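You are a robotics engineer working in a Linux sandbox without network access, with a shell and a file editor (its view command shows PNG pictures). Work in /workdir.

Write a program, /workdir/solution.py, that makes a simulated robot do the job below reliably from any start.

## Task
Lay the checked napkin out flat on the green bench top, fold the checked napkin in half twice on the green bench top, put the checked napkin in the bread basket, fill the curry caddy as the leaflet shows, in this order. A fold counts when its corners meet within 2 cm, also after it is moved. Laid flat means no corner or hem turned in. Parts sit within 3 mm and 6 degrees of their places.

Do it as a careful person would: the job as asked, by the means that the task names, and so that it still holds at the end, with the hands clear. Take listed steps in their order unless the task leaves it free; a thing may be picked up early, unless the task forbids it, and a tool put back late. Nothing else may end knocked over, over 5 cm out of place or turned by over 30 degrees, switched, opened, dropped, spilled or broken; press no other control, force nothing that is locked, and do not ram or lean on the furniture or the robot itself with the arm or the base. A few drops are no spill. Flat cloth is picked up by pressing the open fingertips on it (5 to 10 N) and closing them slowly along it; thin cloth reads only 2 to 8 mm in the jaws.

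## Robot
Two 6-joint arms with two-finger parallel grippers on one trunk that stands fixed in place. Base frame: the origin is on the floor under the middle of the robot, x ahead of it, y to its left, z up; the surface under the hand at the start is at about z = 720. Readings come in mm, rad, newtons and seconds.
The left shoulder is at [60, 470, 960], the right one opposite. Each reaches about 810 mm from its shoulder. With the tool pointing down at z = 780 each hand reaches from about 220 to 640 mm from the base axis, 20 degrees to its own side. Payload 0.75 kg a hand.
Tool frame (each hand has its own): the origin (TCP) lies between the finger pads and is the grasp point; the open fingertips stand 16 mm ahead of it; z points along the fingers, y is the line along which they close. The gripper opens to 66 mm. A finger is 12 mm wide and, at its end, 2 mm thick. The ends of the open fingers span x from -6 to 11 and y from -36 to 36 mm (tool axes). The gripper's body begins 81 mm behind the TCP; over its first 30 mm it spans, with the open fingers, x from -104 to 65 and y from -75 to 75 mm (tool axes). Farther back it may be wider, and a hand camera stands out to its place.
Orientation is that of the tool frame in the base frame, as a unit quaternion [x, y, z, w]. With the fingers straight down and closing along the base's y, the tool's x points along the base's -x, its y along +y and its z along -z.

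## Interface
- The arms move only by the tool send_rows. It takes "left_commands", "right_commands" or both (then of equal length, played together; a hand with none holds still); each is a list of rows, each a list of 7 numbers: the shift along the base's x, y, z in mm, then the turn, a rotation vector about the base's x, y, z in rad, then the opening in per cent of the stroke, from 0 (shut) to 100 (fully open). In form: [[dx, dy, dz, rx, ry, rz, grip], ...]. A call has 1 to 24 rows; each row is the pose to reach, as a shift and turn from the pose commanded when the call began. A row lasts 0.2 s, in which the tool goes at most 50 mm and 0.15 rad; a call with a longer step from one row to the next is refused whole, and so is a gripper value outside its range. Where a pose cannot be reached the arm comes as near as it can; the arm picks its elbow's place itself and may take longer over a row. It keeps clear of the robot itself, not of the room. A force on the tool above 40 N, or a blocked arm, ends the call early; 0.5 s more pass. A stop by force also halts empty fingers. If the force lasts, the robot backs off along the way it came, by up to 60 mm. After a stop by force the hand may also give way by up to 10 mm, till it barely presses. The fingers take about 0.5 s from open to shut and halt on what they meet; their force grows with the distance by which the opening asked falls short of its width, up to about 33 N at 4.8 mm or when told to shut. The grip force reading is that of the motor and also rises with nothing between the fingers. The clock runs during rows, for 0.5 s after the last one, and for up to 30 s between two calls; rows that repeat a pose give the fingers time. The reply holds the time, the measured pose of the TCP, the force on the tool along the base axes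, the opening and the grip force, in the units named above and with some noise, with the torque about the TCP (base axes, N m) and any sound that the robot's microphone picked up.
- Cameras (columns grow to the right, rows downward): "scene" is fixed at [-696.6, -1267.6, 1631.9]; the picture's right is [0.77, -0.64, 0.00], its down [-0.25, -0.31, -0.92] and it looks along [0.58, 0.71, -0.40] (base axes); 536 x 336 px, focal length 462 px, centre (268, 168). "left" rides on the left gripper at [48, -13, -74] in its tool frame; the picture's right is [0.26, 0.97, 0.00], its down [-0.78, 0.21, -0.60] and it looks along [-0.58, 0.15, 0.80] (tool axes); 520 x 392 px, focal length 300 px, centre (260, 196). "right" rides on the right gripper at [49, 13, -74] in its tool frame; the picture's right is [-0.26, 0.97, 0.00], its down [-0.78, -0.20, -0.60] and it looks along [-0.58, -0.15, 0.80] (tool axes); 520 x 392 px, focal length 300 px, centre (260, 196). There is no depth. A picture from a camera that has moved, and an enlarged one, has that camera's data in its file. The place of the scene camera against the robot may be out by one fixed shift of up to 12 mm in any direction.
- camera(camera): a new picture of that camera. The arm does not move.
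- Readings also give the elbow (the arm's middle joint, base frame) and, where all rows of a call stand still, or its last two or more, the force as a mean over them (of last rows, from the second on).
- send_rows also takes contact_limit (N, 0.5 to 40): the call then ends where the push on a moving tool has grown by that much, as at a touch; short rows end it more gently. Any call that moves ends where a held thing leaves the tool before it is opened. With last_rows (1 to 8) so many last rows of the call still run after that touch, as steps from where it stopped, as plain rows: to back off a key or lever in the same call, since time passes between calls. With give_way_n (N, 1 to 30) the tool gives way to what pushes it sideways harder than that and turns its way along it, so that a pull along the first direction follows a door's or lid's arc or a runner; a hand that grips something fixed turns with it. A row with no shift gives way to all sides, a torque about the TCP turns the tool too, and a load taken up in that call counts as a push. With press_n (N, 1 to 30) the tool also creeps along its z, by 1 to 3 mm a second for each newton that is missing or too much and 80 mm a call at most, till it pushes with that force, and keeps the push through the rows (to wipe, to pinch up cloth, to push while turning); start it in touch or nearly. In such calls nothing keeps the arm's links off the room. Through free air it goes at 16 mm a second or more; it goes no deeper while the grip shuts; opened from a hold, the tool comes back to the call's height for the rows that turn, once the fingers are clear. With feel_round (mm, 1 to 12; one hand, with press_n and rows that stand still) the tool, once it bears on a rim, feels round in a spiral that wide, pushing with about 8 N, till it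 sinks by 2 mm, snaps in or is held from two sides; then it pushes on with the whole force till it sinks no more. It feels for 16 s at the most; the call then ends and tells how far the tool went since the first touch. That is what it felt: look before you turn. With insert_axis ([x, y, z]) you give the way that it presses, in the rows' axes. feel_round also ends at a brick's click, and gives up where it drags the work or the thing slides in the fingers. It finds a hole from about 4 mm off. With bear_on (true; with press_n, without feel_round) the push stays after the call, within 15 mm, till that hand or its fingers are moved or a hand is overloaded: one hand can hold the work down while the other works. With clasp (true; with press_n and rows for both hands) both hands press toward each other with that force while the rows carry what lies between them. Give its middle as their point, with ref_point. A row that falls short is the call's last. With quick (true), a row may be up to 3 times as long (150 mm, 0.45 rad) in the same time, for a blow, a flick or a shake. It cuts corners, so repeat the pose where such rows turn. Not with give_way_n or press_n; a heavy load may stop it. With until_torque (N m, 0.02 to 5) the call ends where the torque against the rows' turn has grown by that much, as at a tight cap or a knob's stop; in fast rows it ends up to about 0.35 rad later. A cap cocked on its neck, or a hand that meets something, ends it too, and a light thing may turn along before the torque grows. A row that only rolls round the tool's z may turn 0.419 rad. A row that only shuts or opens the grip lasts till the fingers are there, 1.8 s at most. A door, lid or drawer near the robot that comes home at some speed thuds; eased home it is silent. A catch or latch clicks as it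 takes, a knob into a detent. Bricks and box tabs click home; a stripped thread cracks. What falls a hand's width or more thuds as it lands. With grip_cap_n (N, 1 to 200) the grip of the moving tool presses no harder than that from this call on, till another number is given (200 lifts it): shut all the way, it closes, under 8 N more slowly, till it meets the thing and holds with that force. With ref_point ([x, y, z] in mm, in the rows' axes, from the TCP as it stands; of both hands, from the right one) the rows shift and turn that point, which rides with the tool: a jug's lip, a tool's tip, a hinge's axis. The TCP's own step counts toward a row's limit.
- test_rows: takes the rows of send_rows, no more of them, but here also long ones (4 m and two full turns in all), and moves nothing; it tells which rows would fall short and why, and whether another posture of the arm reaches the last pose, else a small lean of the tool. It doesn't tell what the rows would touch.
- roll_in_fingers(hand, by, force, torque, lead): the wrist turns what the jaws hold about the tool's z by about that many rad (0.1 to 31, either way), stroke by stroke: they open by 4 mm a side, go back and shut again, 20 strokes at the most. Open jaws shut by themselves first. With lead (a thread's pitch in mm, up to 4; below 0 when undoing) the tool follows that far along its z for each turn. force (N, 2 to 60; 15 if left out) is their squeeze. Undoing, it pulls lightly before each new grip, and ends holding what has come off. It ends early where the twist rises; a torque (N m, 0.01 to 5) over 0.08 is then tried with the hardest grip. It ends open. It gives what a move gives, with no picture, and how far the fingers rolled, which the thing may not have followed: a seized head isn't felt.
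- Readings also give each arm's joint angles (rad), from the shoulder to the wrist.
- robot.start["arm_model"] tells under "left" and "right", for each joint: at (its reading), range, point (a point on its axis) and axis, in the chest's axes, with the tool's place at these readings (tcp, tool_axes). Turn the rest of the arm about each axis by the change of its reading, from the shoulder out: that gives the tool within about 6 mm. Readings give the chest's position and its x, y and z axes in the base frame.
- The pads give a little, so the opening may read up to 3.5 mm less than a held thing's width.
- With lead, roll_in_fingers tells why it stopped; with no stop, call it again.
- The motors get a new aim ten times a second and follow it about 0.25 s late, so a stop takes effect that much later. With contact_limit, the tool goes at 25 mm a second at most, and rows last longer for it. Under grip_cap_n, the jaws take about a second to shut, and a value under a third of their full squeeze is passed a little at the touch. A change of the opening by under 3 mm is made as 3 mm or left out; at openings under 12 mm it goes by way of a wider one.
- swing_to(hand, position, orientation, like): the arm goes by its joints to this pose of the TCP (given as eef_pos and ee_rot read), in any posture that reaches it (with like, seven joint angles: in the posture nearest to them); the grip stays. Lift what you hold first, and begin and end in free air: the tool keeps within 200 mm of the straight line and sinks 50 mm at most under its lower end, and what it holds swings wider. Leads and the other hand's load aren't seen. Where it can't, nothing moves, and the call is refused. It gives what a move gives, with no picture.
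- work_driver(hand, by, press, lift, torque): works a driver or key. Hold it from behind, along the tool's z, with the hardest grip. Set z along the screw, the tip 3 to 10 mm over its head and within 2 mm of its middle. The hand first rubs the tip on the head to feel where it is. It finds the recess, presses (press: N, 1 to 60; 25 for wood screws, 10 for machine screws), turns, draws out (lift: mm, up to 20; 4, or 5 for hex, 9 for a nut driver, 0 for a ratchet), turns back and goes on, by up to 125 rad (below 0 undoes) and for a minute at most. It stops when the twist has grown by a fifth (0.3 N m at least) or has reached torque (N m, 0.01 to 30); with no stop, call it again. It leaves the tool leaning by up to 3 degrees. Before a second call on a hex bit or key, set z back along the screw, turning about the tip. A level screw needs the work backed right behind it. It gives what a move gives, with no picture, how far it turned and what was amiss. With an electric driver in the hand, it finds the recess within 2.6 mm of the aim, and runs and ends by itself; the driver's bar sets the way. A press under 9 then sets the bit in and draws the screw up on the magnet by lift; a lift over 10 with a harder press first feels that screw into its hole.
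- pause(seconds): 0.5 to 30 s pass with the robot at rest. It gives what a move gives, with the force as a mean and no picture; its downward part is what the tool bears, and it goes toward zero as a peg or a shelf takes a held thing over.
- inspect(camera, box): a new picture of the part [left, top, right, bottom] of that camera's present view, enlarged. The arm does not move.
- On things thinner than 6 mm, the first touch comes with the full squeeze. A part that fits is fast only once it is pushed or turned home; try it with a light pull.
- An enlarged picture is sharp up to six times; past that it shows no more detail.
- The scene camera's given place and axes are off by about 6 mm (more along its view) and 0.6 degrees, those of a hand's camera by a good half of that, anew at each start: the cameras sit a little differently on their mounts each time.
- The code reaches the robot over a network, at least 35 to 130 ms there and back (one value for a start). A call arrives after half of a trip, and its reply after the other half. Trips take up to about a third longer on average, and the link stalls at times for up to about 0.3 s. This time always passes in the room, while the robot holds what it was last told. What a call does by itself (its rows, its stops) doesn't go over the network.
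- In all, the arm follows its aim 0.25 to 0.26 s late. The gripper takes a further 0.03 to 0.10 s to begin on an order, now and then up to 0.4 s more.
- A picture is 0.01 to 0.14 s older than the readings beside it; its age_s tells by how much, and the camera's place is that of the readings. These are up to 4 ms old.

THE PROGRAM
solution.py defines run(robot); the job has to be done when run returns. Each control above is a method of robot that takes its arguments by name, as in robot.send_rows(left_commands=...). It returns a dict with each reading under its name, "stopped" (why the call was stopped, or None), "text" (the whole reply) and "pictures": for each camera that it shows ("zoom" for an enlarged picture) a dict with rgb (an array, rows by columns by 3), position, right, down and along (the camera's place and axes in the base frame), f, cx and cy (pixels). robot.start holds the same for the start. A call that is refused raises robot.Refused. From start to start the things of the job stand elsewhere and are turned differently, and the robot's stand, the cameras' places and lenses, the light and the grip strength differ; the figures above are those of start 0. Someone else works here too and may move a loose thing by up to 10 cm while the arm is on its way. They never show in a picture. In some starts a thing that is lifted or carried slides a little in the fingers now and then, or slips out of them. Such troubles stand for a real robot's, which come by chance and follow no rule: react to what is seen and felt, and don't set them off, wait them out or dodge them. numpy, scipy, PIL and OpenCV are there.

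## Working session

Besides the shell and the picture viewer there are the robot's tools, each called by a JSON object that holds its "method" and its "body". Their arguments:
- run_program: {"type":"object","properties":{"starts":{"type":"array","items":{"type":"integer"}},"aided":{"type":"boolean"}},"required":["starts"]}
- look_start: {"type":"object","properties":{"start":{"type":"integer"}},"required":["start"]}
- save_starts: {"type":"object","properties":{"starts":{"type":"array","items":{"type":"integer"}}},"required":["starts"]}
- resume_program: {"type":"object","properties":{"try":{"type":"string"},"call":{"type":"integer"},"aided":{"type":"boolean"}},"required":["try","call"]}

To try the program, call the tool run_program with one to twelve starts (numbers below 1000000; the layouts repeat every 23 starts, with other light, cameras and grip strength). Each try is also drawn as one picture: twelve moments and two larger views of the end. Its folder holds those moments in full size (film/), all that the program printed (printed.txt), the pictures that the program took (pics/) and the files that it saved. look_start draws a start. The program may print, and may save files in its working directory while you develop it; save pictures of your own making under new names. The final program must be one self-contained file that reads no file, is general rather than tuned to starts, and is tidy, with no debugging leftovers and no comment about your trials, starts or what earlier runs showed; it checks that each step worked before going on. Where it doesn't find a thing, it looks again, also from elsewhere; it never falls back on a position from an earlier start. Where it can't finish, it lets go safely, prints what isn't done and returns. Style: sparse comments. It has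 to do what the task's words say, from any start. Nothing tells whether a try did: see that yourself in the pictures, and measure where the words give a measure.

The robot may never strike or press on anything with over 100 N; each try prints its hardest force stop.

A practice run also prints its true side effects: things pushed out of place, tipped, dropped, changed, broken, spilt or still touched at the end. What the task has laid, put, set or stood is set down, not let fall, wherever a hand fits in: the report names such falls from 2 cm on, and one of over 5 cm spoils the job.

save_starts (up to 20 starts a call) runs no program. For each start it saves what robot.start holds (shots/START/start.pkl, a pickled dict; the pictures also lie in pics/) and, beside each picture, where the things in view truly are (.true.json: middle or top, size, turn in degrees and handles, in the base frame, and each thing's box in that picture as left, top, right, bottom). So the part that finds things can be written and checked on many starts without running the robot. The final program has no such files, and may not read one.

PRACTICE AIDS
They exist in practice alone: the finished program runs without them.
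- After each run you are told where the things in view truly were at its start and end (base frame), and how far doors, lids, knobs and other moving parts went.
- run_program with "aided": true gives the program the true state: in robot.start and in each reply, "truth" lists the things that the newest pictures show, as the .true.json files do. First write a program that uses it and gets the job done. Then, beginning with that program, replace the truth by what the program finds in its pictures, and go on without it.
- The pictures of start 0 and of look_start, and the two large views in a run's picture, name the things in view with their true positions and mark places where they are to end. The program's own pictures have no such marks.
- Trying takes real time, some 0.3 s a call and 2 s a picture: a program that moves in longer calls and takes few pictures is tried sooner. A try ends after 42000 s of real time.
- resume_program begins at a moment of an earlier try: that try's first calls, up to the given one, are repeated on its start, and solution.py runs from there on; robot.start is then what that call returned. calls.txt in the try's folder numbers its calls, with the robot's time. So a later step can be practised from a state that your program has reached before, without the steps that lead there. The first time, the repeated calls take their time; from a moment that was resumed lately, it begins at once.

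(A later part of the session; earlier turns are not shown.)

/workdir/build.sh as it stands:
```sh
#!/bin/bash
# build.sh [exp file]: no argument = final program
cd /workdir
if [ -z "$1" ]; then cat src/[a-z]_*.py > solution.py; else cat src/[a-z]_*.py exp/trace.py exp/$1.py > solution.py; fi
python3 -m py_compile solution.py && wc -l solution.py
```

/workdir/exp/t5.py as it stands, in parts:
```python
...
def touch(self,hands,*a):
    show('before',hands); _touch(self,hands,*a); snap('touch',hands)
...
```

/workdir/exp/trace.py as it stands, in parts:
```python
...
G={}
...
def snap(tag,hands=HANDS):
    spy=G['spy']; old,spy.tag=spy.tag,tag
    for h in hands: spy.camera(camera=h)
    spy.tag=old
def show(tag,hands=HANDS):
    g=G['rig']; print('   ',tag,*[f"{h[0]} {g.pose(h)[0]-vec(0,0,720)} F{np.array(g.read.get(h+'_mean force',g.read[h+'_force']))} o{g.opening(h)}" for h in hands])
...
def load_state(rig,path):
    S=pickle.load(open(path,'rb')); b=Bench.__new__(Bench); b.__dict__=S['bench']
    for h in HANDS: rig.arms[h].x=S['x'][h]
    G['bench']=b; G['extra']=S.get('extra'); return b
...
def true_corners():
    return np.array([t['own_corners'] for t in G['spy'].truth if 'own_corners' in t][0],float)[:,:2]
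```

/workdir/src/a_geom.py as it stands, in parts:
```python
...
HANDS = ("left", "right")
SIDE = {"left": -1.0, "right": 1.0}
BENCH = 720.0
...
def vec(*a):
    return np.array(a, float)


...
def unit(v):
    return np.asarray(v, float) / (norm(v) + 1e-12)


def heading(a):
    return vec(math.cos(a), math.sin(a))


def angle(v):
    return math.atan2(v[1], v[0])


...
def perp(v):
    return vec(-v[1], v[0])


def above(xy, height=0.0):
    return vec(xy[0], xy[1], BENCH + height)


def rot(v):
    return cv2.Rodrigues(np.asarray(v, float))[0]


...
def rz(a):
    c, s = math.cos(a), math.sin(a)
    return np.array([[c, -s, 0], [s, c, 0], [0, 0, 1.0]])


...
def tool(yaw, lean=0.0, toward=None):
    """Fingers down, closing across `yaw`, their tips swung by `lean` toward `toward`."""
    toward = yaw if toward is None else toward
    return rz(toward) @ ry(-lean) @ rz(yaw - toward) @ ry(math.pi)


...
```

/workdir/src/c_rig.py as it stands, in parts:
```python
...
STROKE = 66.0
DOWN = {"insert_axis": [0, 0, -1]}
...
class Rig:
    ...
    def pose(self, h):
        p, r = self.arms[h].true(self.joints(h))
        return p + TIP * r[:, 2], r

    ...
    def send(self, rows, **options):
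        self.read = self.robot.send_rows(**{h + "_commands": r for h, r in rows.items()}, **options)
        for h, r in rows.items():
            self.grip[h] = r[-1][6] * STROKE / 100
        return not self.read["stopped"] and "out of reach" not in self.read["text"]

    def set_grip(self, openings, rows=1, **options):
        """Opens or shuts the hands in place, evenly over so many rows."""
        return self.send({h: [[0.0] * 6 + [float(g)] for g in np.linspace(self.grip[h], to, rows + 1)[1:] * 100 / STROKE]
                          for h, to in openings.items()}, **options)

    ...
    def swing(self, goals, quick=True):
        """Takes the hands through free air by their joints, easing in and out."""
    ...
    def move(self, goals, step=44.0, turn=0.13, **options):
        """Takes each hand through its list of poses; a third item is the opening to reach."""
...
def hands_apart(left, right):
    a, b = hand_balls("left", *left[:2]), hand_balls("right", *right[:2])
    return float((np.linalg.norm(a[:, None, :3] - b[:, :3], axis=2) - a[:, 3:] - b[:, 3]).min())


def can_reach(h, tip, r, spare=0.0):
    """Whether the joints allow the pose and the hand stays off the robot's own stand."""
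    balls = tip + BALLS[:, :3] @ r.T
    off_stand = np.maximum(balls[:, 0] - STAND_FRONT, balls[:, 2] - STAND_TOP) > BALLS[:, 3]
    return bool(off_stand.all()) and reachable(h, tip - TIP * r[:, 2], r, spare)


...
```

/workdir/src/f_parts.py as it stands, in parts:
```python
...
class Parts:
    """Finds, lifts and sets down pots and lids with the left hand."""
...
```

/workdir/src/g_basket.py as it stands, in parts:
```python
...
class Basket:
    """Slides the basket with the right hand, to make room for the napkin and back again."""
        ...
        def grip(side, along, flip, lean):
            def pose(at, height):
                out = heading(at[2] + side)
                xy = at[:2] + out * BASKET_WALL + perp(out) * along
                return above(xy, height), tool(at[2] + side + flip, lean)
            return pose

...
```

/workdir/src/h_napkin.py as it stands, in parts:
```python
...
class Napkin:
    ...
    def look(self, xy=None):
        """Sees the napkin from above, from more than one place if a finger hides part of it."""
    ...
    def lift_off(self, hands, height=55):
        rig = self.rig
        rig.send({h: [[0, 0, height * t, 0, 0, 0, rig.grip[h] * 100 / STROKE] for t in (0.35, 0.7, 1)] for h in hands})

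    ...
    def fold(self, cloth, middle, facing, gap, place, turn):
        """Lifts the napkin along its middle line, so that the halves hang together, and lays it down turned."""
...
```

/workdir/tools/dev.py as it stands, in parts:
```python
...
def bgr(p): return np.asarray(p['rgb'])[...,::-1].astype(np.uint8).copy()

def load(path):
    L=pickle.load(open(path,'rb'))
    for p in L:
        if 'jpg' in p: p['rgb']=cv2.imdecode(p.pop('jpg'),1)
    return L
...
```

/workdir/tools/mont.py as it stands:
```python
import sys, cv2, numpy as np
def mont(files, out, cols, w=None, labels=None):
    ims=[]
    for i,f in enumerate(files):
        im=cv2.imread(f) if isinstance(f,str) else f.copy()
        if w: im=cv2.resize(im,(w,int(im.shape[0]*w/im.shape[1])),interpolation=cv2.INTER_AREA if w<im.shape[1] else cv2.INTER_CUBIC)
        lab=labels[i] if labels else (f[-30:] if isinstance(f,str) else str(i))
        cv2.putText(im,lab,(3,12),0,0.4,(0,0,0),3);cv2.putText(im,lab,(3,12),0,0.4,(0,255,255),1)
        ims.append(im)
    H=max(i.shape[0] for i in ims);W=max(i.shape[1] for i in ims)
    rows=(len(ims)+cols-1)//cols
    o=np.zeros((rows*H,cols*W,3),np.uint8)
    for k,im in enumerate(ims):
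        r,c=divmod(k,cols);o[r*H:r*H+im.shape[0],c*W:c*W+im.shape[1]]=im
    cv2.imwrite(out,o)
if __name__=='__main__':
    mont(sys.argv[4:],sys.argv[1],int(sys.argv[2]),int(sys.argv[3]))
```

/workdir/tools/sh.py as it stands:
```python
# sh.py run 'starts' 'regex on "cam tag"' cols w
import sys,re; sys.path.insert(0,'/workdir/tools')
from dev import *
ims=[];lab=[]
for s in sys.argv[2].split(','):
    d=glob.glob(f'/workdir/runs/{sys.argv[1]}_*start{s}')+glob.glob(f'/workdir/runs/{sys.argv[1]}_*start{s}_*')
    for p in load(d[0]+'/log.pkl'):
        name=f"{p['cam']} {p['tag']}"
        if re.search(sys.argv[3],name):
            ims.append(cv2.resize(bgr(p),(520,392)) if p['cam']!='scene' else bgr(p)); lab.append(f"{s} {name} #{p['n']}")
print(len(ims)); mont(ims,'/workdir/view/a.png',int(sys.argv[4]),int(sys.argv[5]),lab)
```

View /workdir/view/a.png

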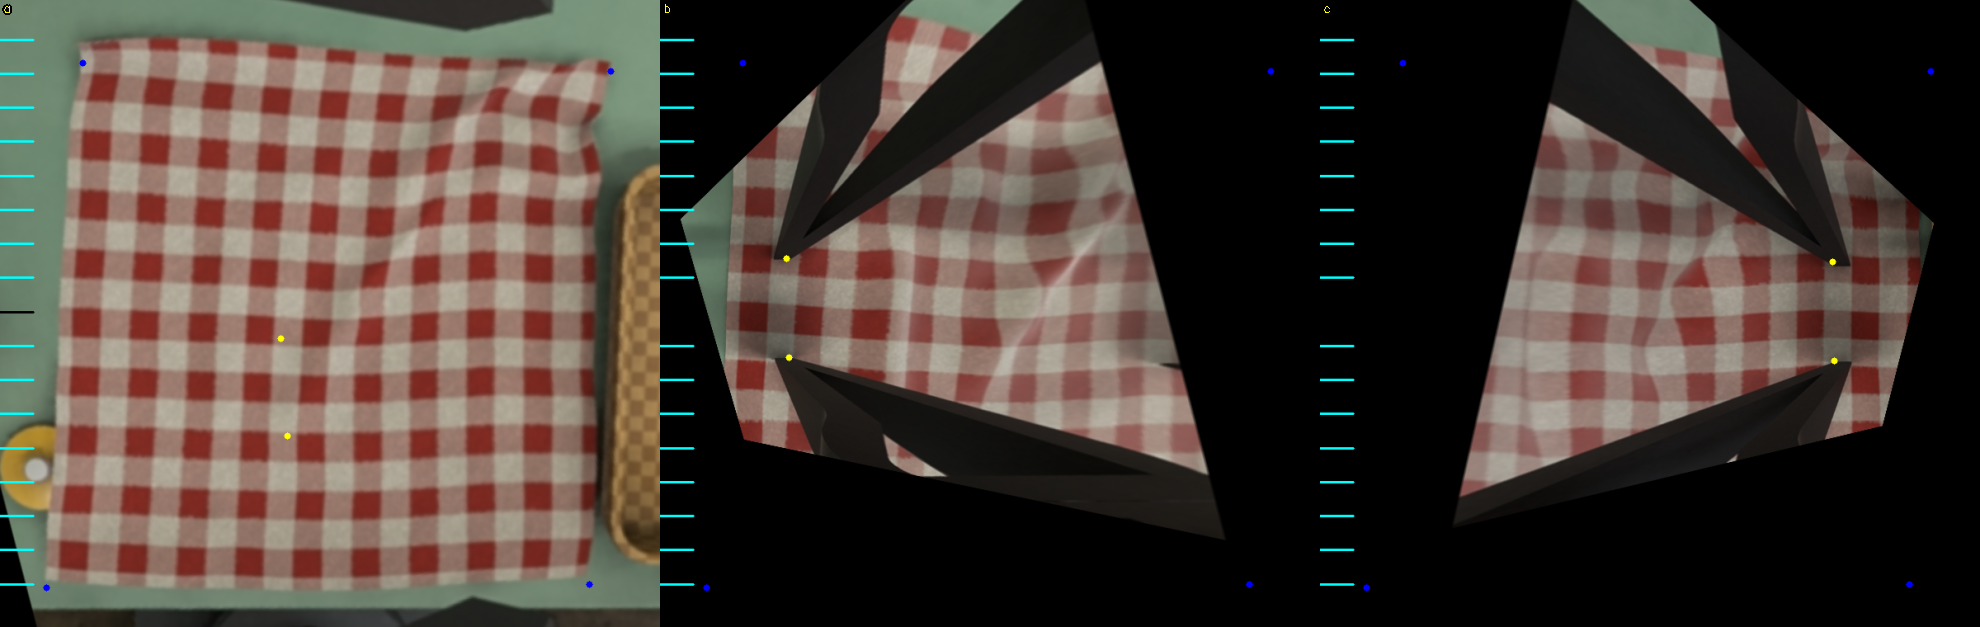

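```bash
cd /workdir
cat > exp/t6.py <<'E'
def true3():
    return np.array([t['own_corners'] for t in G['spy'].truth if 'own_corners' in t][0],float)
def pairs():
    C=true3()[:,:2]; o=np.argsort(-C[:,1]); return C[o[:2]],C[o[2:]]
def probe(nap,tag,spots,press,opening=60,rows=4,lean=0.0,tilt=(0,0),toward=(0,0),lift=0):
    rig=nap.rig; tilt=dict(zip(HANDS,tilt)); toward=dict(zip(HANDS,toward))
    def at(z): return {h:(above(xy,z+11*abs(math.sin(lean))+30*abs(math.sin(tilt[h]))),tool(a+math.pi/2*SIDE[h]*-1,lean)@rot([tilt[h],0,0]),opening) for h,(xy,a) in spots.items()}
    if min(rig.pose(h)[0][2] for h in HANDS)>BENCH+80: rig.swing(at(90))
    rig.move({h:[at(z)[h] for z in (35,18,9,5)] for h in spots})
    rig.touch(spots,press); snap(tag+' touch',['left']); C0=true3()
    closing={h:[[*(heading(a)*toward[h]*(rig.grip[h]-w)/2),0,0,0,0,w*100/STROKE] for w in (*np.linspace(rig.grip[h],14,rows+1)[1:],0)] for h,(_,a) in spots.items()}
    if not rig.send(closing,press_n=press,grip_cap_n=200,**DOWN): rig.set_grip({h:0 for h in spots},press_n=press,**DOWN)
    if lift: nap.lift_off(spots,lift)
    snap(tag+' shut',spots); show(tag); print('TEST',tag,'moved',(true3()-C0).round().astype(int).tolist(),'from',C0[:,:2].astype(int).tolist())
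    if lift: rig.move({h:[(above(rig.pose(h)[0],6),rig.pose(h)[1])] for h in spots},step=20); rig.touch(spots,press,4)
    rig.send({h:[[*(-heading(a)*toward[h]*w/2),0,0,0,0,w*100/STROKE] for w in np.linspace(14,opening,5)] for h,(_,a) in spots.items()},press_n=press,**DOWN)
    nap.lift_off(spots,40); snap(tag+' after',['left']); print('     left over',(true3()-C0).round().astype(int).tolist())
def body(rig):
    bench=load_state(rig,'/workdir/runs/019_start8/state.pkl')
    parts=Parts(rig,bench); basket=Basket(rig,bench); nap=Napkin(rig,bench,parts,basket)
    cloth=nap.look(); C=true_corners(); near=sorted(sorted(C,key=lambda c:c[0])[:2],key=lambda c:-c[1])
    n=-perp(unit(near[0]-near[1])); m=(near[0]+near[1])/2+172*n
    nap.fold(cloth,m,angle(n),240,vec(385,25),0.0)
    cloth=nap.look(); print('BASE',G['spy'].n)
    def inside(u,v):
        L,R=pairs(); e=unit(L.mean(0)-R.mean(0)); n=perp(e)
        return {'left':(L.mean(0)-u[0]*e+v[0]*n,angle(e)),'right':(R.mean(0)+u[1]*e+v[1]*n,angle(-e))}
    def edge(out,v):
        L,R=pairs(); e=unit(L.mean(0)-R.mean(0)); n=perp(e)
        return inside((30-out[0]-((L-L.mean(0))@e).max(),30-out[1]-((R.mean(0)-R)@e).max()),v)
    probe(nap,'A25',inside((62,62),(40,80)),25,66)
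    probe(nap,'B5',inside((62,62),(40,80)),6,66)
    probe(nap,'Cslow',inside((62,62),(40,80)),12,66,rows=15)
    probe(nap,'Dedge',edge((5,5),(40,40)),12,60,tilt=(.08,0),toward=(-1,-1),lift=45)
    probe(nap,'Flean',inside((62,62),(40,80)),12,66,lean=.4)
    nap.look()
E
./build.sh t6 && python3 - <<'E'
import sys; sys.path.insert(0,'/workdir/tools')
from dev import *
for h,a in (('left',math.pi/2),('right',-math.pi/2)):
    r=tool(a+math.pi/2*SIDE[h]*-1,0)@rot([.08,0,0]); print(h,r.round(2), 'outer finger dz', (r[:,1]*30*np.sign(r[:2,1]@heading(a)))[2], can_reach(h,above((425,-110*SIDE[h]+25),0),r))
E
```

```text
1714 solution.py
left [[ 1.   -0.   -0.  ]
 [-0.   -1.    0.08]
 [-0.   -0.08 -1.  ]] outer finger dz 2.397440819075181 True
right [[ 1.    0.   -0.  ]
 [ 0.   -1.    0.08]
 [-0.   -0.08 -1.  ]] outer finger dz -2.397440819075181 True
```

```bash
cd /workdir && sed -i 's/\*SIDE\[h\]\*-1/*SIDE[h]/' exp/t6.py && python3 - <<'E'
import sys; sys.path.insert(0,'/workdir/tools')
from dev import *
for h,a in (('left',math.pi/2),('right',-math.pi/2)):
    r=tool(a+math.pi/2*SIDE[h],0)@rot([.08,0,0]); print(h,r.round(2), 'outer finger dz', (r[:,1]*30*np.sign(r[:2,1]@heading(a)))[2], can_reach(h,above((425,-110*SIDE[h]+25),0),r),can_reach(h,above((425,-110*SIDE[h]+25),0),tool(0,.4)))
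E
./build.sh t6; cat tools/mock.py | head -70
```

```text
left [[-1.    0.    0.  ]
 [ 0.    1.   -0.08]
 [-0.   -0.08 -1.  ]] outer finger dz -2.397440819075181 True True
right [[-1.    0.    0.  ]
 [ 0.    1.   -0.08]
 [-0.   -0.08 -1.  ]] outer finger dz 2.397440819075181 True True
1714 solution.py
# dry run of solution.py against a kinematic stand-in (catches crashes, refusals, unreachable rows)
import sys,os,runpy,copy
sys.path.insert(0,'/workdir/tools')
from dev import *
S=int(sys.argv[1]); d=f'/tmp/mock_start{S}'; os.makedirs(d,exist_ok=True); os.chdir(d)
L=pickle.load(open(f'/workdir/runs/006_start{S}/log.pkl','rb')); cal=pickle.load(open('/workdir/cal006.pkl','rb'))[S]
arms={h:Arm(h) for h in HANDS}
for h in HANDS: arms[h].x=cal[h]
srcs=[(View(arms[p['cam']],p),p) for p in L if p['cam']!='scene' and p['f']<301]
class Robot:
    class Refused(Exception): pass
    def __init__(s):
        s.start=pickle.load(open(f'/workdir/shots/{S}/start.pkl','rb'))
        s.truth=copy.deepcopy(L[-1]['truth']); T={}
        for p in L:
            for t in p['truth'] or []: T[t['name']]=copy.deepcopy(t)
        s.truth=list(T.values()); s.start['truth']=s.truth
        s.cmd={h:(np.array(s.start[h+'_eef_pos'],float),tool(0)) for h in HANDS}; s.g={h:66. for h in HANDS}; s.t=0; s.shut=0; s.cap=0; s.w=46
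        if os.environ.get('FLAT'):
            for t in s.truth:
                if 'own_corners' in t: t['own_corners']=[[590,-128,721],[269,-121,721],[270,207,721],[584,189,721]]
    def reply(s,text=''):
        r=dict(time_s=s.t,stopped=None,text=text,truth=s.truth,pictures={})
        for h in HANDS:
            r.update({h+'_eef_pos':list(s.cmd[h][0]),h+'_ee_rot':list(Rotation.from_matrix(s.cmd[h][1]).as_quat()),h+'_force':[0,0,0],h+'_mean force':[0,0,0],h+'_moment':[0,0,0],h+'_opening':max(s.width(h),s.g[h]),h+'_grasp_force':33.})
        return r
    def width(s,h): return 2. if not s.cap or s.cap>100 else 8. if h=='right' else s.w
    def send_rows(s,**k):
        s.cap=k.get('grip_cap_n',s.cap)
        if k.get('grip_cap_n')==30: s.w=46. if s.g['left']>50 else 13.
        for h in HANDS:
            rows=k.get(h+'_commands')
            if rows is None: continue
            R=np.array(rows,float); assert 1<=len(R)<=24 and R.shape[1]==7 and np.isfinite(R).all()
            D=np.diff(np.vstack([np.zeros(6),R[:,:6]]),axis=0); m=3 if k.get('quick') else 1
            assert np.linalg.norm(D[:,:3],axis=1).max()<=50*m and np.linalg.norm(D[:,3:],axis=1).max()<=.15*m+.002 and R[:,6].min()>=0 and R[:,6].max()<=100,R
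            p0,r0=s.cmd[h]
            for row in R:
                p,r=p0+row[:3],rot(row[3:6])@r0
                q=ik(h,p,r)
                if (q<LOW+.02).any() or (q>HIGH-.02).any() or q[2]<.33 or q[4]<.2: print('MOCK near limit',h,p,ik(h,p,r),NS['STACK'][-2:],[f.name for f in __import__('traceback').extract_stack()[-9:-4]],file=sys.stderr)
            if k.get('press_n'): p=p.copy(); p[2]=736
            if R[-1,6]>20 and s.g[h]<1:
                for t in s.truth:
                    if 'own_corners' in t: t['own_corners']=[[280,200,721],[280,-100,721],[580,-100,721],[580,200,721]]
            s.cmd[h]=p,r; s.g[h]=R[-1,6]*.66; n=len(R)
        s.t+=n*.2+.5
        return s.reply()
    def pause(s,seconds): s.t+=seconds; return s.reply()
    def camera(s,camera): return s.inspect(camera,None)
    def inspect(s,camera,box):
        if camera=='scene': return dict(pictures={'scene':s.start['pictures']['scene']},truth=s.truth,stopped=None,text='')
        h=camera; p,r=s.cmd[h]; m=arms[h].mount; c=r@m[1]
        z=1 if box is None else 520/(box[2]-box[0]); b=box or [0,0]
        pic=dict(position=p+r@m[0],right=c[:,0],down=c[:,1],along=c[:,2],f=300.2*z,cx=(260-b[0])*z,cy=(196-b[1])*z,rgb=np.zeros((392,520,3),np.uint8))
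        v=View(arms[h],pic); uv=np.dstack(np.meshgrid(np.arange(520.),np.arange(392.))); xy=v.onto(uv,8)
        w,q=min(srcs,key=lambda a:norm(a[0].p-v.p)+600*norm(a[0].r[:,2]-v.r[:,2]) if norm(a[0].p-v.p)<30 else 1000+norm(a[0].onto(vec(260,150))-xy[150,260])-a[0].p[2]*.7+900)
        pic['rgb']=np.asarray(q['rgb']) if norm(w.p-v.p)<25 and box is None else sample(np.asarray(q['rgb']),w.pixels(xy,8)).astype(np.uint8)
        return dict(pictures={h if box is None else 'zoom':pic},truth=s.truth,stopped=None,text='')
r=Robot(); NS={}; exec(compile(open('/workdir/solution.py').read(),'solution.py','exec'),NS)
def tolerant(cls,name):
    f=getattr(NS[cls],name)
    def w(*a,**k):
        try: return f(*a,**k)
        except NS['Failed'] as e: print('MOCK ignores',e)
    setattr(NS[cls],name,w)
for c in (('Basket','slide'),('Parts','seat'),('Parts','move_aside'))[:3]: tolerant(*c)
NS['run'](r); print('mock time',r.t,file=sys.stderr)
```

```bash
cd /workdir && FLAT=1 python3 tools/mock.py 8 2>&1 | tail; tail -30 /tmp/mock_start8/log.txt | cut -c1-200
```

```text
mock time 73.30000000000001
 lay_folded #16-20 t=22 (_ [333.  25.] 0.00 -1) -> None
 look #20-24 t=26 () -> Cloth(0.29)
NAP look #24 [[280, 200, 1], [280, -100, 1], [580, -100, 1], [580, 200, 1]] 0.28 top 64.0 sides [300, 300, 300, 300] diag 424 424
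     seen [[356, 80], [406, -38], [594, 134], [538, 200]] box [183.1 265.7] gaps [30.2 56.7 80.  19.3]
BASE 24
    touch l [394.4 138.7   3. ] F[0 0 0] o66.0 r [355.1 -40.1  -2.1] F[0 0 0] o66.0
    A25 l [394.4 138.7   3. ] F[0 0 0] o2.0 r [355.1 -40.1  -2.1] F[0 0 0] o2.0
TEST A25 moved [[0, 0, 0], [0, 0, 0], [0, 0, 0], [0, 0, 0]] from [[280, 200], [280, -100], [580, -100], [580, 200]]
     left over [[0, 0, 0], [0, 0, 0], [0, 0, 0], [0, 0, 0]]
    touch l [387.3 135.5   2.9] F[0 0 0] o66.0 r [346.  -35.5  -2.1] F[0 0 0] o66.0
    B5 l [387.3 135.5   2.9] F[0 0 0] o2.0 r [346.  -35.5  -2.1] F[0 0 0] o2.0
TEST B5 moved [[0, 0, 0], [0, 0, 0], [0, 0, 0], [0, 0, 0]] from [[280, 200], [280, -100], [580, -100], [580, 200]]
     left over [[0, 0, 0], [0, 0, 0], [0, 0, 0], [0, 0, 0]]
    touch l [392.8 140.5   2.9] F[0 0 0] o66.0 r [353.7 -40.7  -2.2] F[0 0 0] o66.0
    Cslow l [392.8 140.5   2.9] F[0 0 0] o2.0 r [353.7 -40.7  -2.2] F[0 0 0] o2.0
TEST Cslow moved [[0, 0, 0], [0, 0, 0], [0, 0, 0], [0, 0, 0]] from [[280, 200], [280, -100], [580, -100], [580, 200]]
     left over [[0, 0, 0], [0, 0, 0], [0, 0, 0], [0, 0, 0]]
    touch l [389.4 175.8   3.1] F[0 0 0] o60.0 r [391.2 -76.6  -2. ] F[0 0 0] o60.0
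    Dedge l [388.6 145.5  48.3] F[0 0 0] o2.0 r [391.5 -46.4  42.7] F[0 0 0] o2.0
TEST Dedge moved [[0, 0, 0], [0, 0, 0], [0, 0, 0], [0, 0, 0]] from [[280, 200], [280, -100], [580, -100], [580, 200]]
    touch l [388.9 145.3   3.3] F[0 0 0] o2.0 r [391.3 -46.6  -2.2] F[0 0 0] o2.0
     left over [[0, 0, 0], [0, 0, 0], [0, 0, 0], [0, 0, 0]]
    touch l [386.9 134.4   3.2] F[0 0 0] o66.0 r [344.6 -33.6   1.5] F[0 0 0] o66.0
    Flean l [386.9 134.4   3.2] F[0 0 0] o2.0 r [344.6 -33.6   1.5] F[0 0 0] o2.0
TEST Flean moved [[0, 0, 0], [0, 0, 0], [0, 0, 0], [0, 0, 0]] from [[280, 200], [280, -100], [580, -100], [580, 200]]
     left over [[0, 0, 0], [0, 0, 0], [0, 0, 0], [0, 0, 0]]
 look #73-77 t=73 () -> Cloth(0.29)
NAP look #77 [[280, 200, 1], [280, -100, 1], [580, -100, 1], [580, 200, 1]] 0.28 top 64.0 sides [300, 300, 300, 300] diag 424 424
     seen [[356, 80], [406, -38], [594, 136], [538, 200]] box [183.4 265.2] gaps [30.1 57.  79.8 18.7]
END t=73 real 3
```

{"method": "resume_program", "body": {"try": "014_start8", "call": 37, "aided": true}}

```text
start 8: the program ran to its end; ended at 183 s after 80 calls; force stops 0; side effects: none; picture: runs/024_start8/film.png
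truly, at the start (base frame, mm): checked napkin middle [462.0, 57.0, 739.0], its own corners [[354.0, 78.0, 721.0], [396.0, -33.0, 725.0], [544.0, -14.0, 721.0], [531.0, 199.0, 721.0]], 28% lying open; green bench top top [590.0, 63.0, 720.0], turned -90.0 degrees; roti basket top [385.0, -232.0, 724.0], turned -89.0 degrees; curry caddy middle [571.0, 323.0, 732.0], turned 23.0 degrees; yellow dhal pot middle [394.0, 492.0, 741.0], turned 61.0 degrees; red curry pot middle [409.0, 266.0, 741.0], turned -93.0 degrees; red pot lid middle [306.0, 451.0, 732.0], turned 118.0 degrees; green chutney pot middle [590.0, 476.0, 741.0], turned -163.0 degrees; green pot lid middle [320.0, 309.0, 732.0], turned 76.0 degrees; bread basket middle [385.0, -232.0, 737.0], turned -89.0 degrees
truly, at the end (base frame, mm): checked napkin middle [408.0, 34.0, 726.0], its own corners [[474.0, -96.0, 736.0], [483.0, -105.0, 720.0], [504.0, 128.0, 721.0], [505.0, 117.0, 724.0]], 39% lying open; green bench top top [590.0, 63.0, 720.0], turned -90.0 degrees; roti basket top [378.0, -198.0, 724.0], turned -95.0 degrees; curry caddy middle [571.0, 323.0, 732.0], turned 23.0 degrees; yellow dhal pot middle [394.0, 492.0, 741.0], turned 61.0 degrees; yellow pot lid middle [327.0, 208.0, 732.0], turned -109.0 degrees; red curry pot middle [409.0, 266.0, 741.0], turned -93.0 degrees; red pot lid middle [306.0, 451.0, 732.0], turned 118.0 degrees; green chutney pot middle [590.0, 476.0, 741.0], turned -163.0 degrees; green pot lid middle [320.0, 309.0, 732.0], turned 76.0 degrees; bread basket middle [378.0, -198.0, 738.0], turned -95.0 degrees
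```

```bash
cd /workdir; grep -v "^    touch" runs/024_start8/log.txt | cut -c1-230; python3 tools/sh.py 024 '8' 'shut|hang2|look' 5 390
```

```text
 look #0-5 t=64 () -> Cloth(0.97)
NAP look #5 [[572, -135, 6], [261, -122, 1], [259, 207, 1], [577, 185, 19]] 0.95 top 19.0 sides [311, 329, 319, 320] diag 463 440
     seen [[265, -119], [577, -135], [591, 185], [265, 207]] box [337.4 338.7] gaps [24.5 12.6 12.   6.3]
  weave_shift #9-9 t=70 (_ [431.3 163.5] 0.01) -> [-1.  -0.3]
  weave_shift #10-10 t=70 (_ [432.7 -76.5] 0.01) -> [-1.4 -5.2]
 pinch #5-15 t=84 ({left:([431.3 163.5] 0.01) right:([432.7 -76.5] 0.01)} {left:-0.00 right:-0.00}) -> None
    up l [427.4 160.   38.1] F[ 4.1 -3.6 -3.2] o1.8 r [425.5 -79.3  30.1] F[ 3.9  4.3 -2.7] o1.8
NAP up #17 [[542, -145, 5], [282, -124, 1], [288, 202, 4], [551, 184, 20]] 0.81 top 52.0 sides [260, 326, 264, 329] diag 430 409
 lay_folded #18-22 t=94 (_ [333.  25.] 0.00 -1) -> None
 look #22-26 t=99 () -> Cloth(0.48)
NAP look #26 [[461, -135, 10], [469, -131, 1], [470, 182, 5], [465, 171, 19]] 0.47 top 38.0 sides [12, 313, 18, 306] diag 317 302
     seen [[319, -129], [467, -139], [477, 181], [319, 185]] box [170. 324.] gaps [14.2 12.1  7.1  7.7]
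BASE 26
   ! call 31 t=108.6  ['stopped in row 4 (right hand): the held thing left the tool; the commanded pose is now the measured one']
    A25 l [450.7  92.8   3.8] F[-7.   4.8 27.4] o2.0 r [409.7 -45.4   1.7] F[-5.1 -5.2 27.1] o2.2
TEST A25 moved [[-15, 27, -5], [1, 34, 9], [11, -37, -1], [15, -34, -6]] from [[452, -135], [474, -124], [477, 177], [472, 165]]
     left over [[6, 0, 6], [2, 0, 0], [9, -5, 4], [11, -4, -3]]
    B5 l [447.5 108.2   3.9] F[-2.8  2.2  6.8] o2.2 r [392.1 -59.9   1.4] F[-2.3 -3.1  7.3] o6.9
TEST B5 moved [[-8, 6, -14], [-1, 10, 0], [10, -44, -4], [2, -18, -4]] from [[459, -131], [477, -121], [486, 171], [484, 160]]
     left over [[-4, 0, -8], [8, 8, 0], [8, -2, -2], [1, 10, 1]]
    Cslow l [453.3 103.2   3.8] F[-2.6  3.3 13. ] o4.8 r [405.5 -48.7   1.6] F[-1.6 -2.  12.9] o8.4
TEST Cslow moved [[-11, 14, -8], [0, 22, 0], [4, -35, 0], [-2, -26, -2]] from [[453, -133], [486, -111], [496, 167], [489, 166]]
     left over [[6, 0, 13], [0, -5, 0], [-2, 3, -2], [-5, 7, -2]]
    Dedge l [449.  128.3  29.2] F[ 1.5 -1.1 -2.8] o2.0 r [437.9 -84.3  19.6] F[ 1.2  0.2 -4.1] o5.0
TEST Dedge moved [[-3, 46, 16], [2, 35, 0], [-8, -29, 36], [-1, -46, 33]] from [[464, -128], [486, -116], [494, 172], [486, 177]]
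     left over [[10, 11, -11], [-4, -4, -1], [0, -33, 0], [13, -57, -5]]
    Flean l [471.6  81.7   7.6] F[-4.  15.8 13.1] o8.1 r [424.7 -67.3   7.8] F[ -2.1 -15.9  11. ] o6.3
TEST Flean moved [[6, 32, 6], [9, 26, 0], [6, -36, -5], [4, -29, -4]] from [[470, -95], [479, -104], [498, 135], [501, 119]]
     left over [[4, -1, -1], [4, -1, 0], [6, -7, -5], [4, -2, -7]]
 look #76-80 t=182 () -> Cloth(0.39)
NAP look #80 [[474, -96, 16], [483, -105, 0], [504, 128, 1], [505, 117, 4]] 0.39 top 29.0 sides [20, 233, 11, 215] diag 226 223
     seen [[324, -79], [487, -98], [508, 129], [375, 200]] box [180.1 286. ] gaps [17.1  3.9 53.6 33. ]
END t=182 real 1885
16
```

View /workdir/view/a.png

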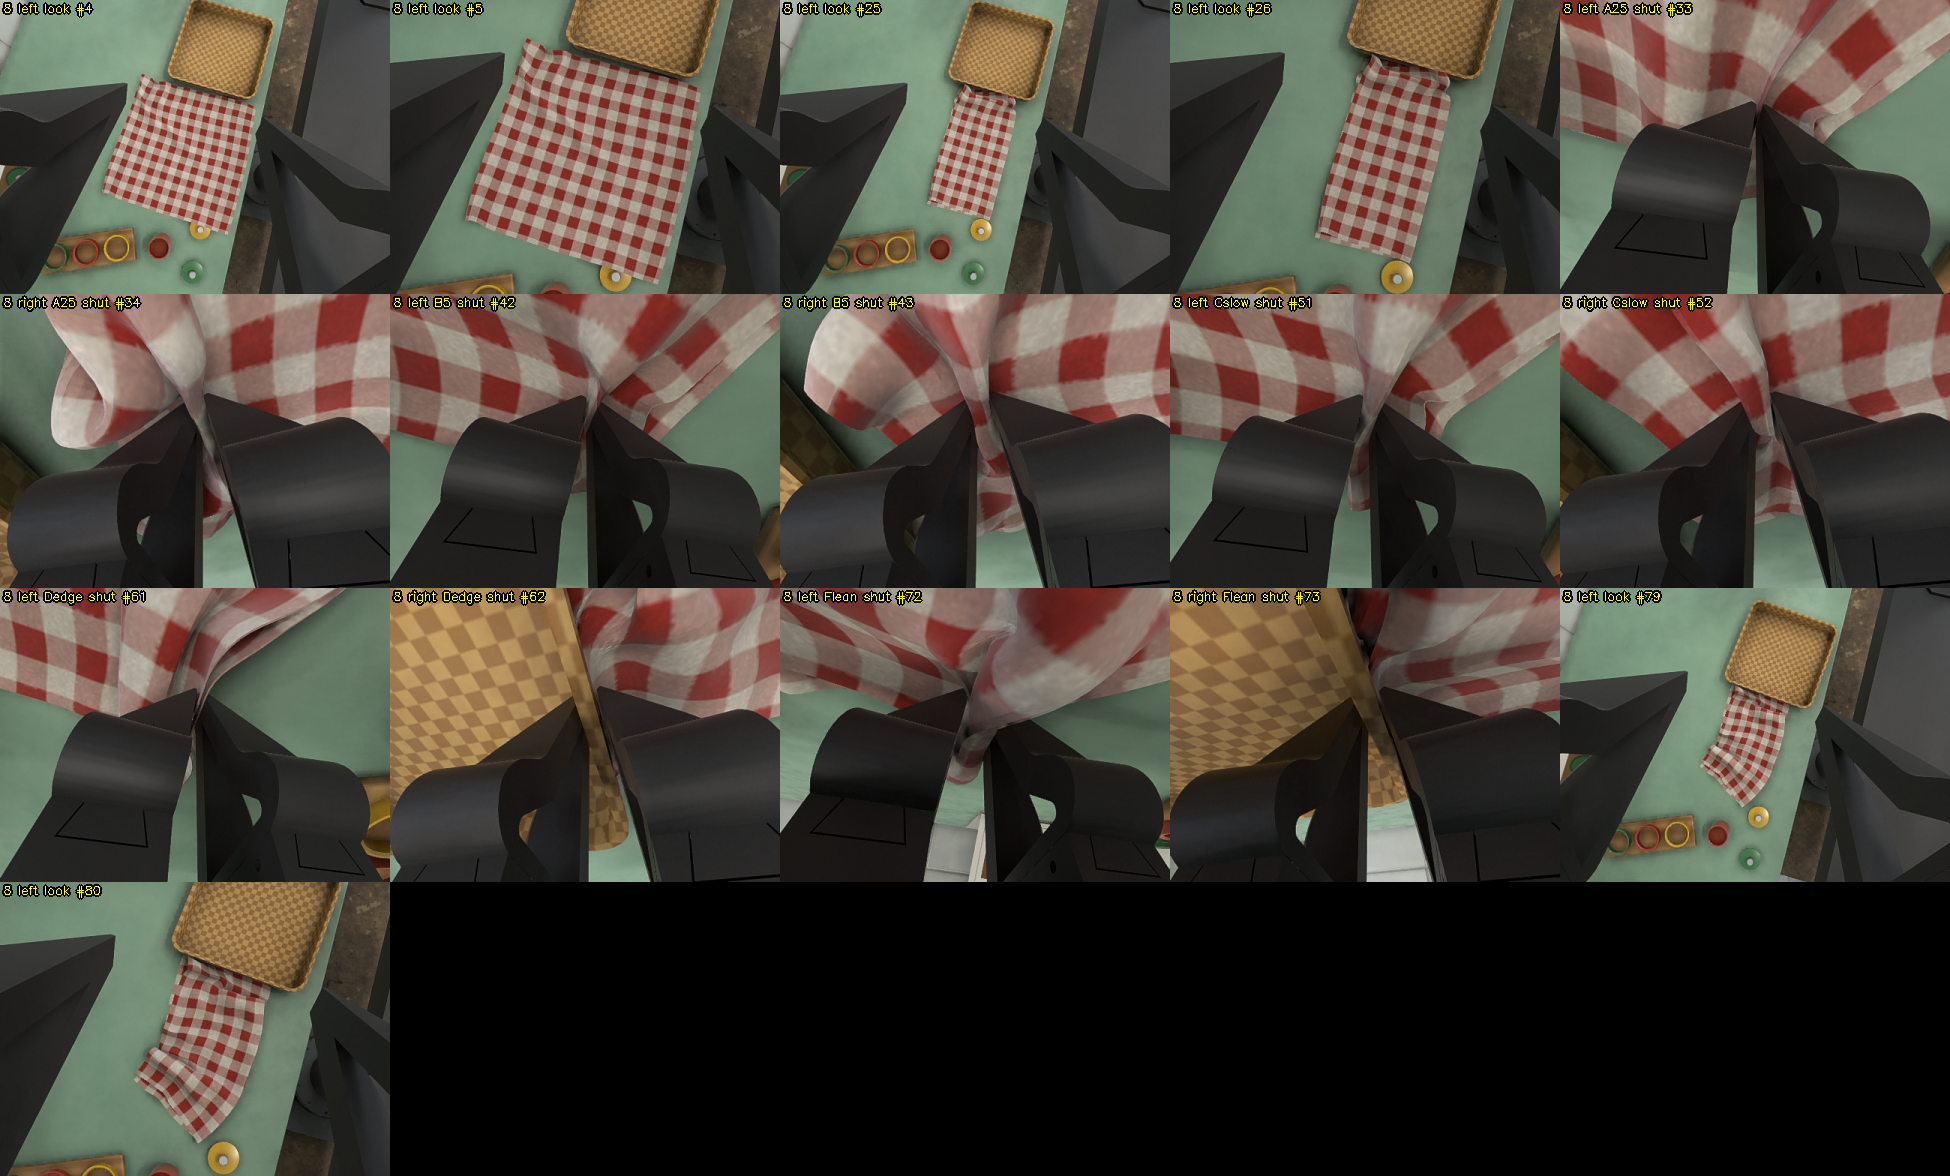

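```bash
cd /workdir
grep -n "fold\|NAP\|stow\| up " runs/020_start12/log.txt | tail -22 | cut -c1-220; python3 - <<'E'
import sys; sys.path.insert(0,'/workdir/tools')
from dev import *
L=load('/workdir/runs/020_start12/log.pkl'); P=[p for p in L if p['n']>=195]
mont([cv2.resize(bgr(p),(520,392)) for p in P][:20],'/workdir/view/a.png',5,380,[f"{p['cam']} {p['tag']} #{p['n']}" for p in P][:20])
E
```

```text
76:NAP hang #145 [[340, -150, 50], [366, -136, 329], [341, 182, 315], [321, 167, 52]] 0.07 top 345.0 sides [280, 319, 264, 317] diag 424 412
82:NAP look #161 [[316, -173, 1], [581, -143, 19], [568, 173, 1], [289, 154, 9]] 0.8 top 22.0 sides [267, 316, 279, 328] diag 428 416
87:    up l [327.3 148.6  33.7] F[ 3.5 -6.1 -2.7] o2.0 r [ 349.7 -145.6   29.8] F[ 2.3  5.2 -2.8] o2.0
88:NAP up #170 [[338, -173, 22], [551, -144, 19], [542, 167, 1], [315, 163, 18]] 0.63 top 51.0 sides [214, 311, 227, 336] diag 397 387
92:NAP hang #174 [[336, -155, 321], [372, -145, 67], [338, 174, 66], [341, 182, 317]] 0.08 top 350.0 sides [256, 320, 251, 337] diag 416 412
97:NAP look #189 [[234, -157, 1], [562, -140, 17], [499, 173, 1], [232, 178, 3]] 0.91 top 19.0 sides [328, 319, 267, 335] diag 423 458
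101:    up l [380.9 139.5  31. ] F[ 3.5 -5.5 -3. ] o1.8 r [ 388.2 -104.    30.7] F[ 2.8  5.6 -2.3] o1.8
102:NAP up #200 [[295, -174, 1], [528, -151, 19], [489, 167, 1], [257, 159, 2]] 0.73 top 69.0 sides [234, 320, 232, 335] diag 392 412
103:NAP hang2 #202 [[405, -160, 67], [458, -158, 33], [433, 166, 9], [430, 169, 42]] 0.1 top 207.0 sides [63, 325, 33, 330] diag 332 328
104:  lay_folded #202-206 t=308 (_ [335.  20.] 0.00 -1) -> None
105: first_fold #189-206 t=308 (Cloth(0.95)) -> None
107:NAP look #210 [[430, -171, 1], [478, -156, 16], [469, 166, 1], [465, 164, 1]] 0.51 top 19.0 sides [52, 322, 4, 336] diag 339 320
111:    up r [389.1   4.2  20.4] F[ 1.2  1.6 -2.8] o1.7
112:NAP up #218 [[431, -163, 1], [476, -144, 15], [466, 144, 1], [463, 158, 1]] 0.46 top 34.0 sides [50, 288, 14, 322] diag 308 302
113:NAP hang2 #220 [[383, -105, 1], [431, -37, 19], [469, 26, 15], [397, 131, 1]] 0.2 top 187.0 sides [85, 73, 128, 236] diag 157 172
114:  lay_folded #220-224 t=332 (_ [395. -95.] -1.57 1) -> None
115: second_fold #210-224 t=332 (Cloth(0.52)) -> None
117:NAP look #227 [[375, -89, 1], [458, -6, 0], [482, 43, 1], [358, 121, 1]] 0.26 top 48.0 sides [117, 54, 146, 210] diag 169 161
122:    up r [349.4 -57.3  24.4] F[ 3.4  4.  -2.7] o2.0
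123:NAP up #236 [[364, -101, 1], [458, -23, 1], [469, 17, 1], [333, 108, 1]] 0.25 top 48.0 sides [122, 41, 163, 211] diag 157 181
126: stow #227-243 t=364 (Cloth(0.27)) -> None
127:NAP end #245 [[362, -202, 1], [487, -189, 12], [373, -180, 33], [317, -240, 7]] 0.24 top 55.0 sides [126, 116, 86, 59] diag 40 177
```

View /workdir/view/a.png

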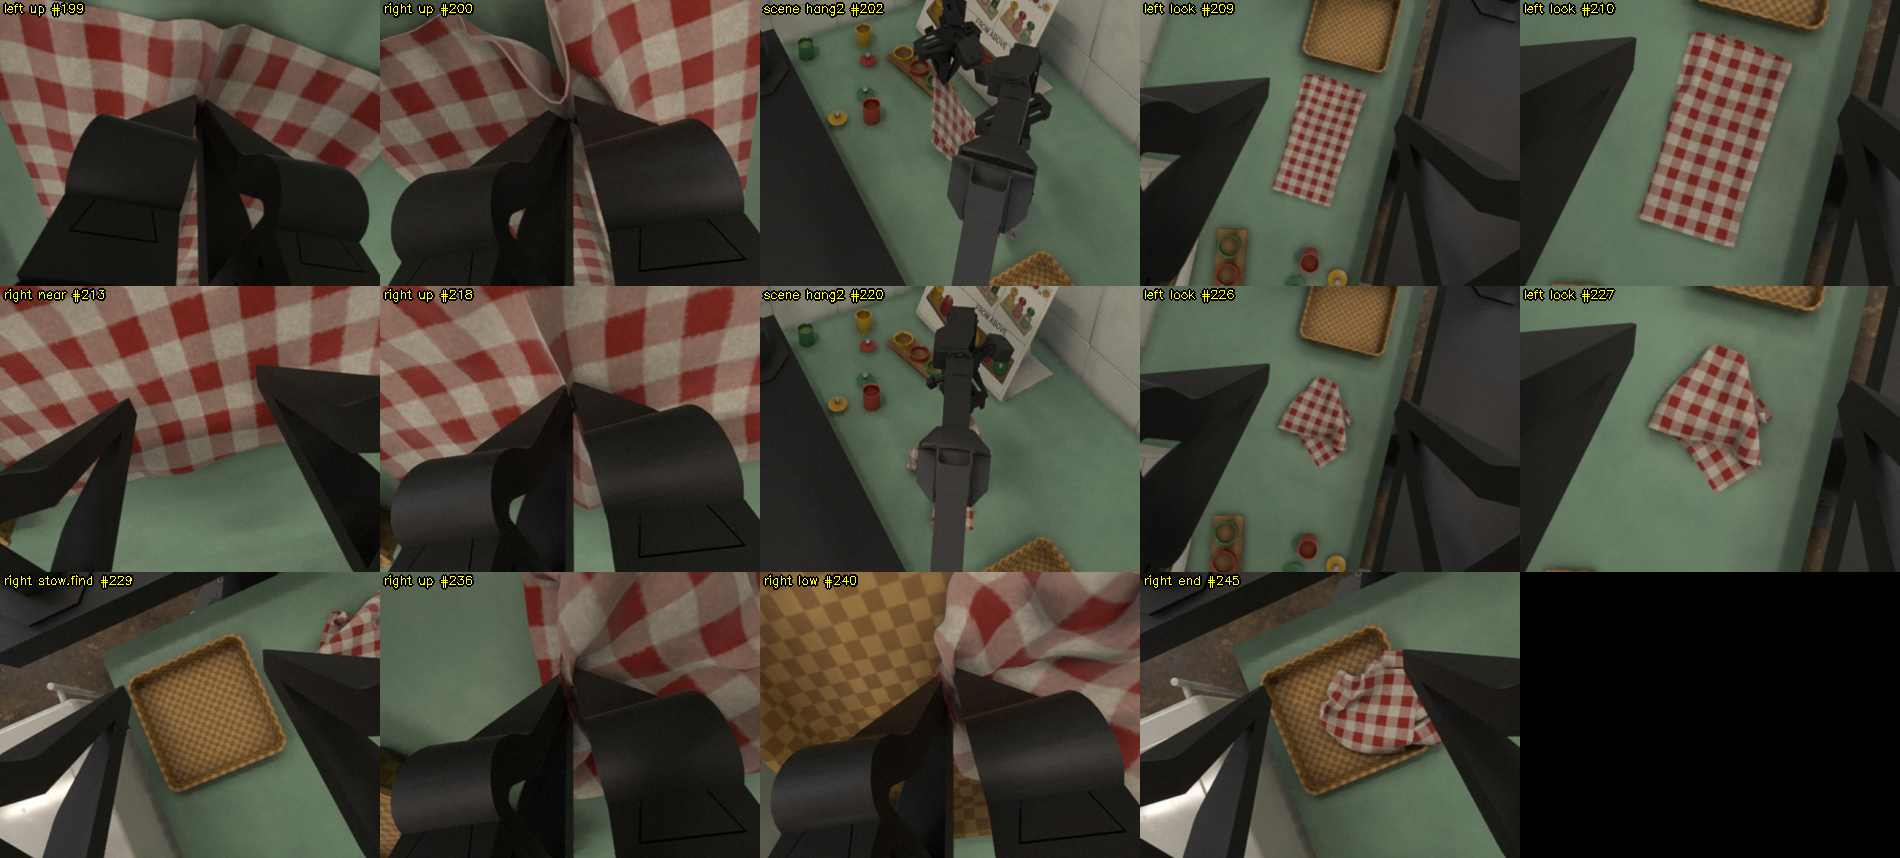

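```bash
cd /workdir && cat > /tmp/a.py <<'E'
import sys; sys.path.insert(0,'/workdir/tools')
from dev import *
def cp(h,xy,z,facing,lean,flip):
    return above(xy,z), rz(facing)@tool(SIDE[h]*math.pi/2+flip*math.pi,lean,SIDE[h]*math.pi/2)
def best(c,f,gap,fl):
    out=None
    ok={}
    for h,k in zip(HANDS,fl):
        xy=c-SIDE[h]*perp(heading(f))*gap/2
        ok[h]=[(a,cp(h,xy,0,f,a,k)) for a in np.arange(-.1,.61,.05) if all(can_reach(h,*cp(h,xy,z,f,a,k),.05) for z in (0,70,170))]
    for a,p in ok['left']:
        for b,q in ok['right']:
            if hands_apart(p,q)>=20 and (out is None or max(a,b)<max(out)): out=(round(a,2),round(b,2))
    return out
for gap in (90,110):
  for fl in ((0,0),(1,1),(0,1),(1,0)):
    for c in ((380,20),(430,20)):
        print(gap,fl,c,[ (round(f,1),max(b)) for f in np.arange(-1.6,1.61,.2) for b in [best(vec(*c),f,gap,fl)] if b])
E
python3 /tmp/a.py | sed 's/np.float64//g'
```

```text
90 (0, 0) (380, 20) [((-0.2), (0.6)), ((-0.0), (0.55))]
90 (0, 0) (430, 20) [((-0.2), (0.55)), ((-0.0), (0.55)), ((0.2), (0.55))]
90 (1, 1) (380, 20) [((-1.2), (0.4)), ((-1.0), (0.3)), ((-0.8), (0.3)), ((-0.4), (0.4)), ((-0.2), (0.3)), ((-0.0), (0.3)), ((0.2), (0.3)), ((0.4), (0.3)), ((0.8), (0.35))]
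90 (1, 1) (430, 20) [((-0.4), (0.3)), ((-0.2), (0.3)), ((-0.0), (0.3)), ((0.2), (0.3)), ((0.4), (0.3))]
90 (0, 1) (380, 20) [((-1.0), (0.4)), ((-0.8), (0.4)), ((-0.4), (0.4)), ((-0.2), (0.4)), ((-0.0), (0.4)), ((0.2), (0.4)), ((0.4), (0.5)), ((0.6), (0.5))]
90 (0, 1) (430, 20) [((-0.4), (0.4)), ((-0.2), (0.4)), ((-0.0), (0.4)), ((0.2), (0.4)), ((0.4), (0.4))]
90 (1, 0) (380, 20) [((-1.0), (0.4)), ((-0.8), (0.4)), ((-0.6), (0.4)), ((-0.4), (0.4)), ((-0.2), (0.4)), ((-0.0), (0.4)), ((0.2), (0.4)), ((0.4), (0.45))]
90 (1, 0) (430, 20) [((-0.6), (0.4)), ((-0.4), (0.4)), ((-0.2), (0.4)), ((-0.0), (0.4)), ((0.2), (0.4)), ((0.4), (0.4))]
110 (0, 0) (380, 20) [((-1.0), (0.55)), ((-0.8), (0.55)), ((-0.6), (0.6)), ((-0.4), (0.55)), ((-0.2), (0.5)), ((-0.0), (0.5)), ((0.2), (0.5)), ((0.4), (0.6))]
110 (0, 0) (430, 20) [((-0.6), (0.55)), ((-0.4), (0.5)), ((-0.2), (0.5)), ((-0.0), (0.5)), ((0.2), (0.5)), ((0.4), (0.55))]
110 (1, 1) (380, 20) [((-1.6), (0.45)), ((-1.4), (0.4)), ((-1.2), (0.3)), ((-1.0), (0.2)), ((-0.8), (0.25)), ((-0.4), (0.4)), ((-0.2), (0.2)), ((-0.0), (0.2)), ((0.2), (0.2)), ((0.4), (0.2)), ((0.8), (0.35))]
110 (1, 1) (430, 20) [((-0.4), (0.2)), ((-0.2), (0.2)), ((-0.0), (0.2)), ((0.2), (0.2)), ((0.4), (0.2))]
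110 (0, 1) (380, 20) [((-1.0), (0.35)), ((-0.8), (0.35)), ((-0.4), (0.4)), ((-0.2), (0.35)), ((-0.0), (0.35)), ((0.2), (0.35)), ((0.4), (0.35)), ((0.6), (0.35)), ((0.8), (0.35))]
110 (0, 1) (430, 20) [((-0.4), (0.35)), ((-0.2), (0.35)), ((-0.0), (0.35)), ((0.2), (0.35)), ((0.4), (0.35))]
110 (1, 0) (380, 20) [((-1.0), (0.35)), ((-0.8), (0.35)), ((-0.6), (0.35)), ((-0.4), (0.35)), ((-0.2), (0.35)), ((-0.0), (0.35)), ((0.2), (0.35)), ((0.4), (0.35)), ((0.8), (0.35))]
110 (1, 0) (430, 20) [((-0.6), (0.35)), ((-0.4), (0.35)), ((-0.2), (0.35)), ((-0.0), (0.35)), ((0.2), (0.35)), ((0.4), (0.35))]
```

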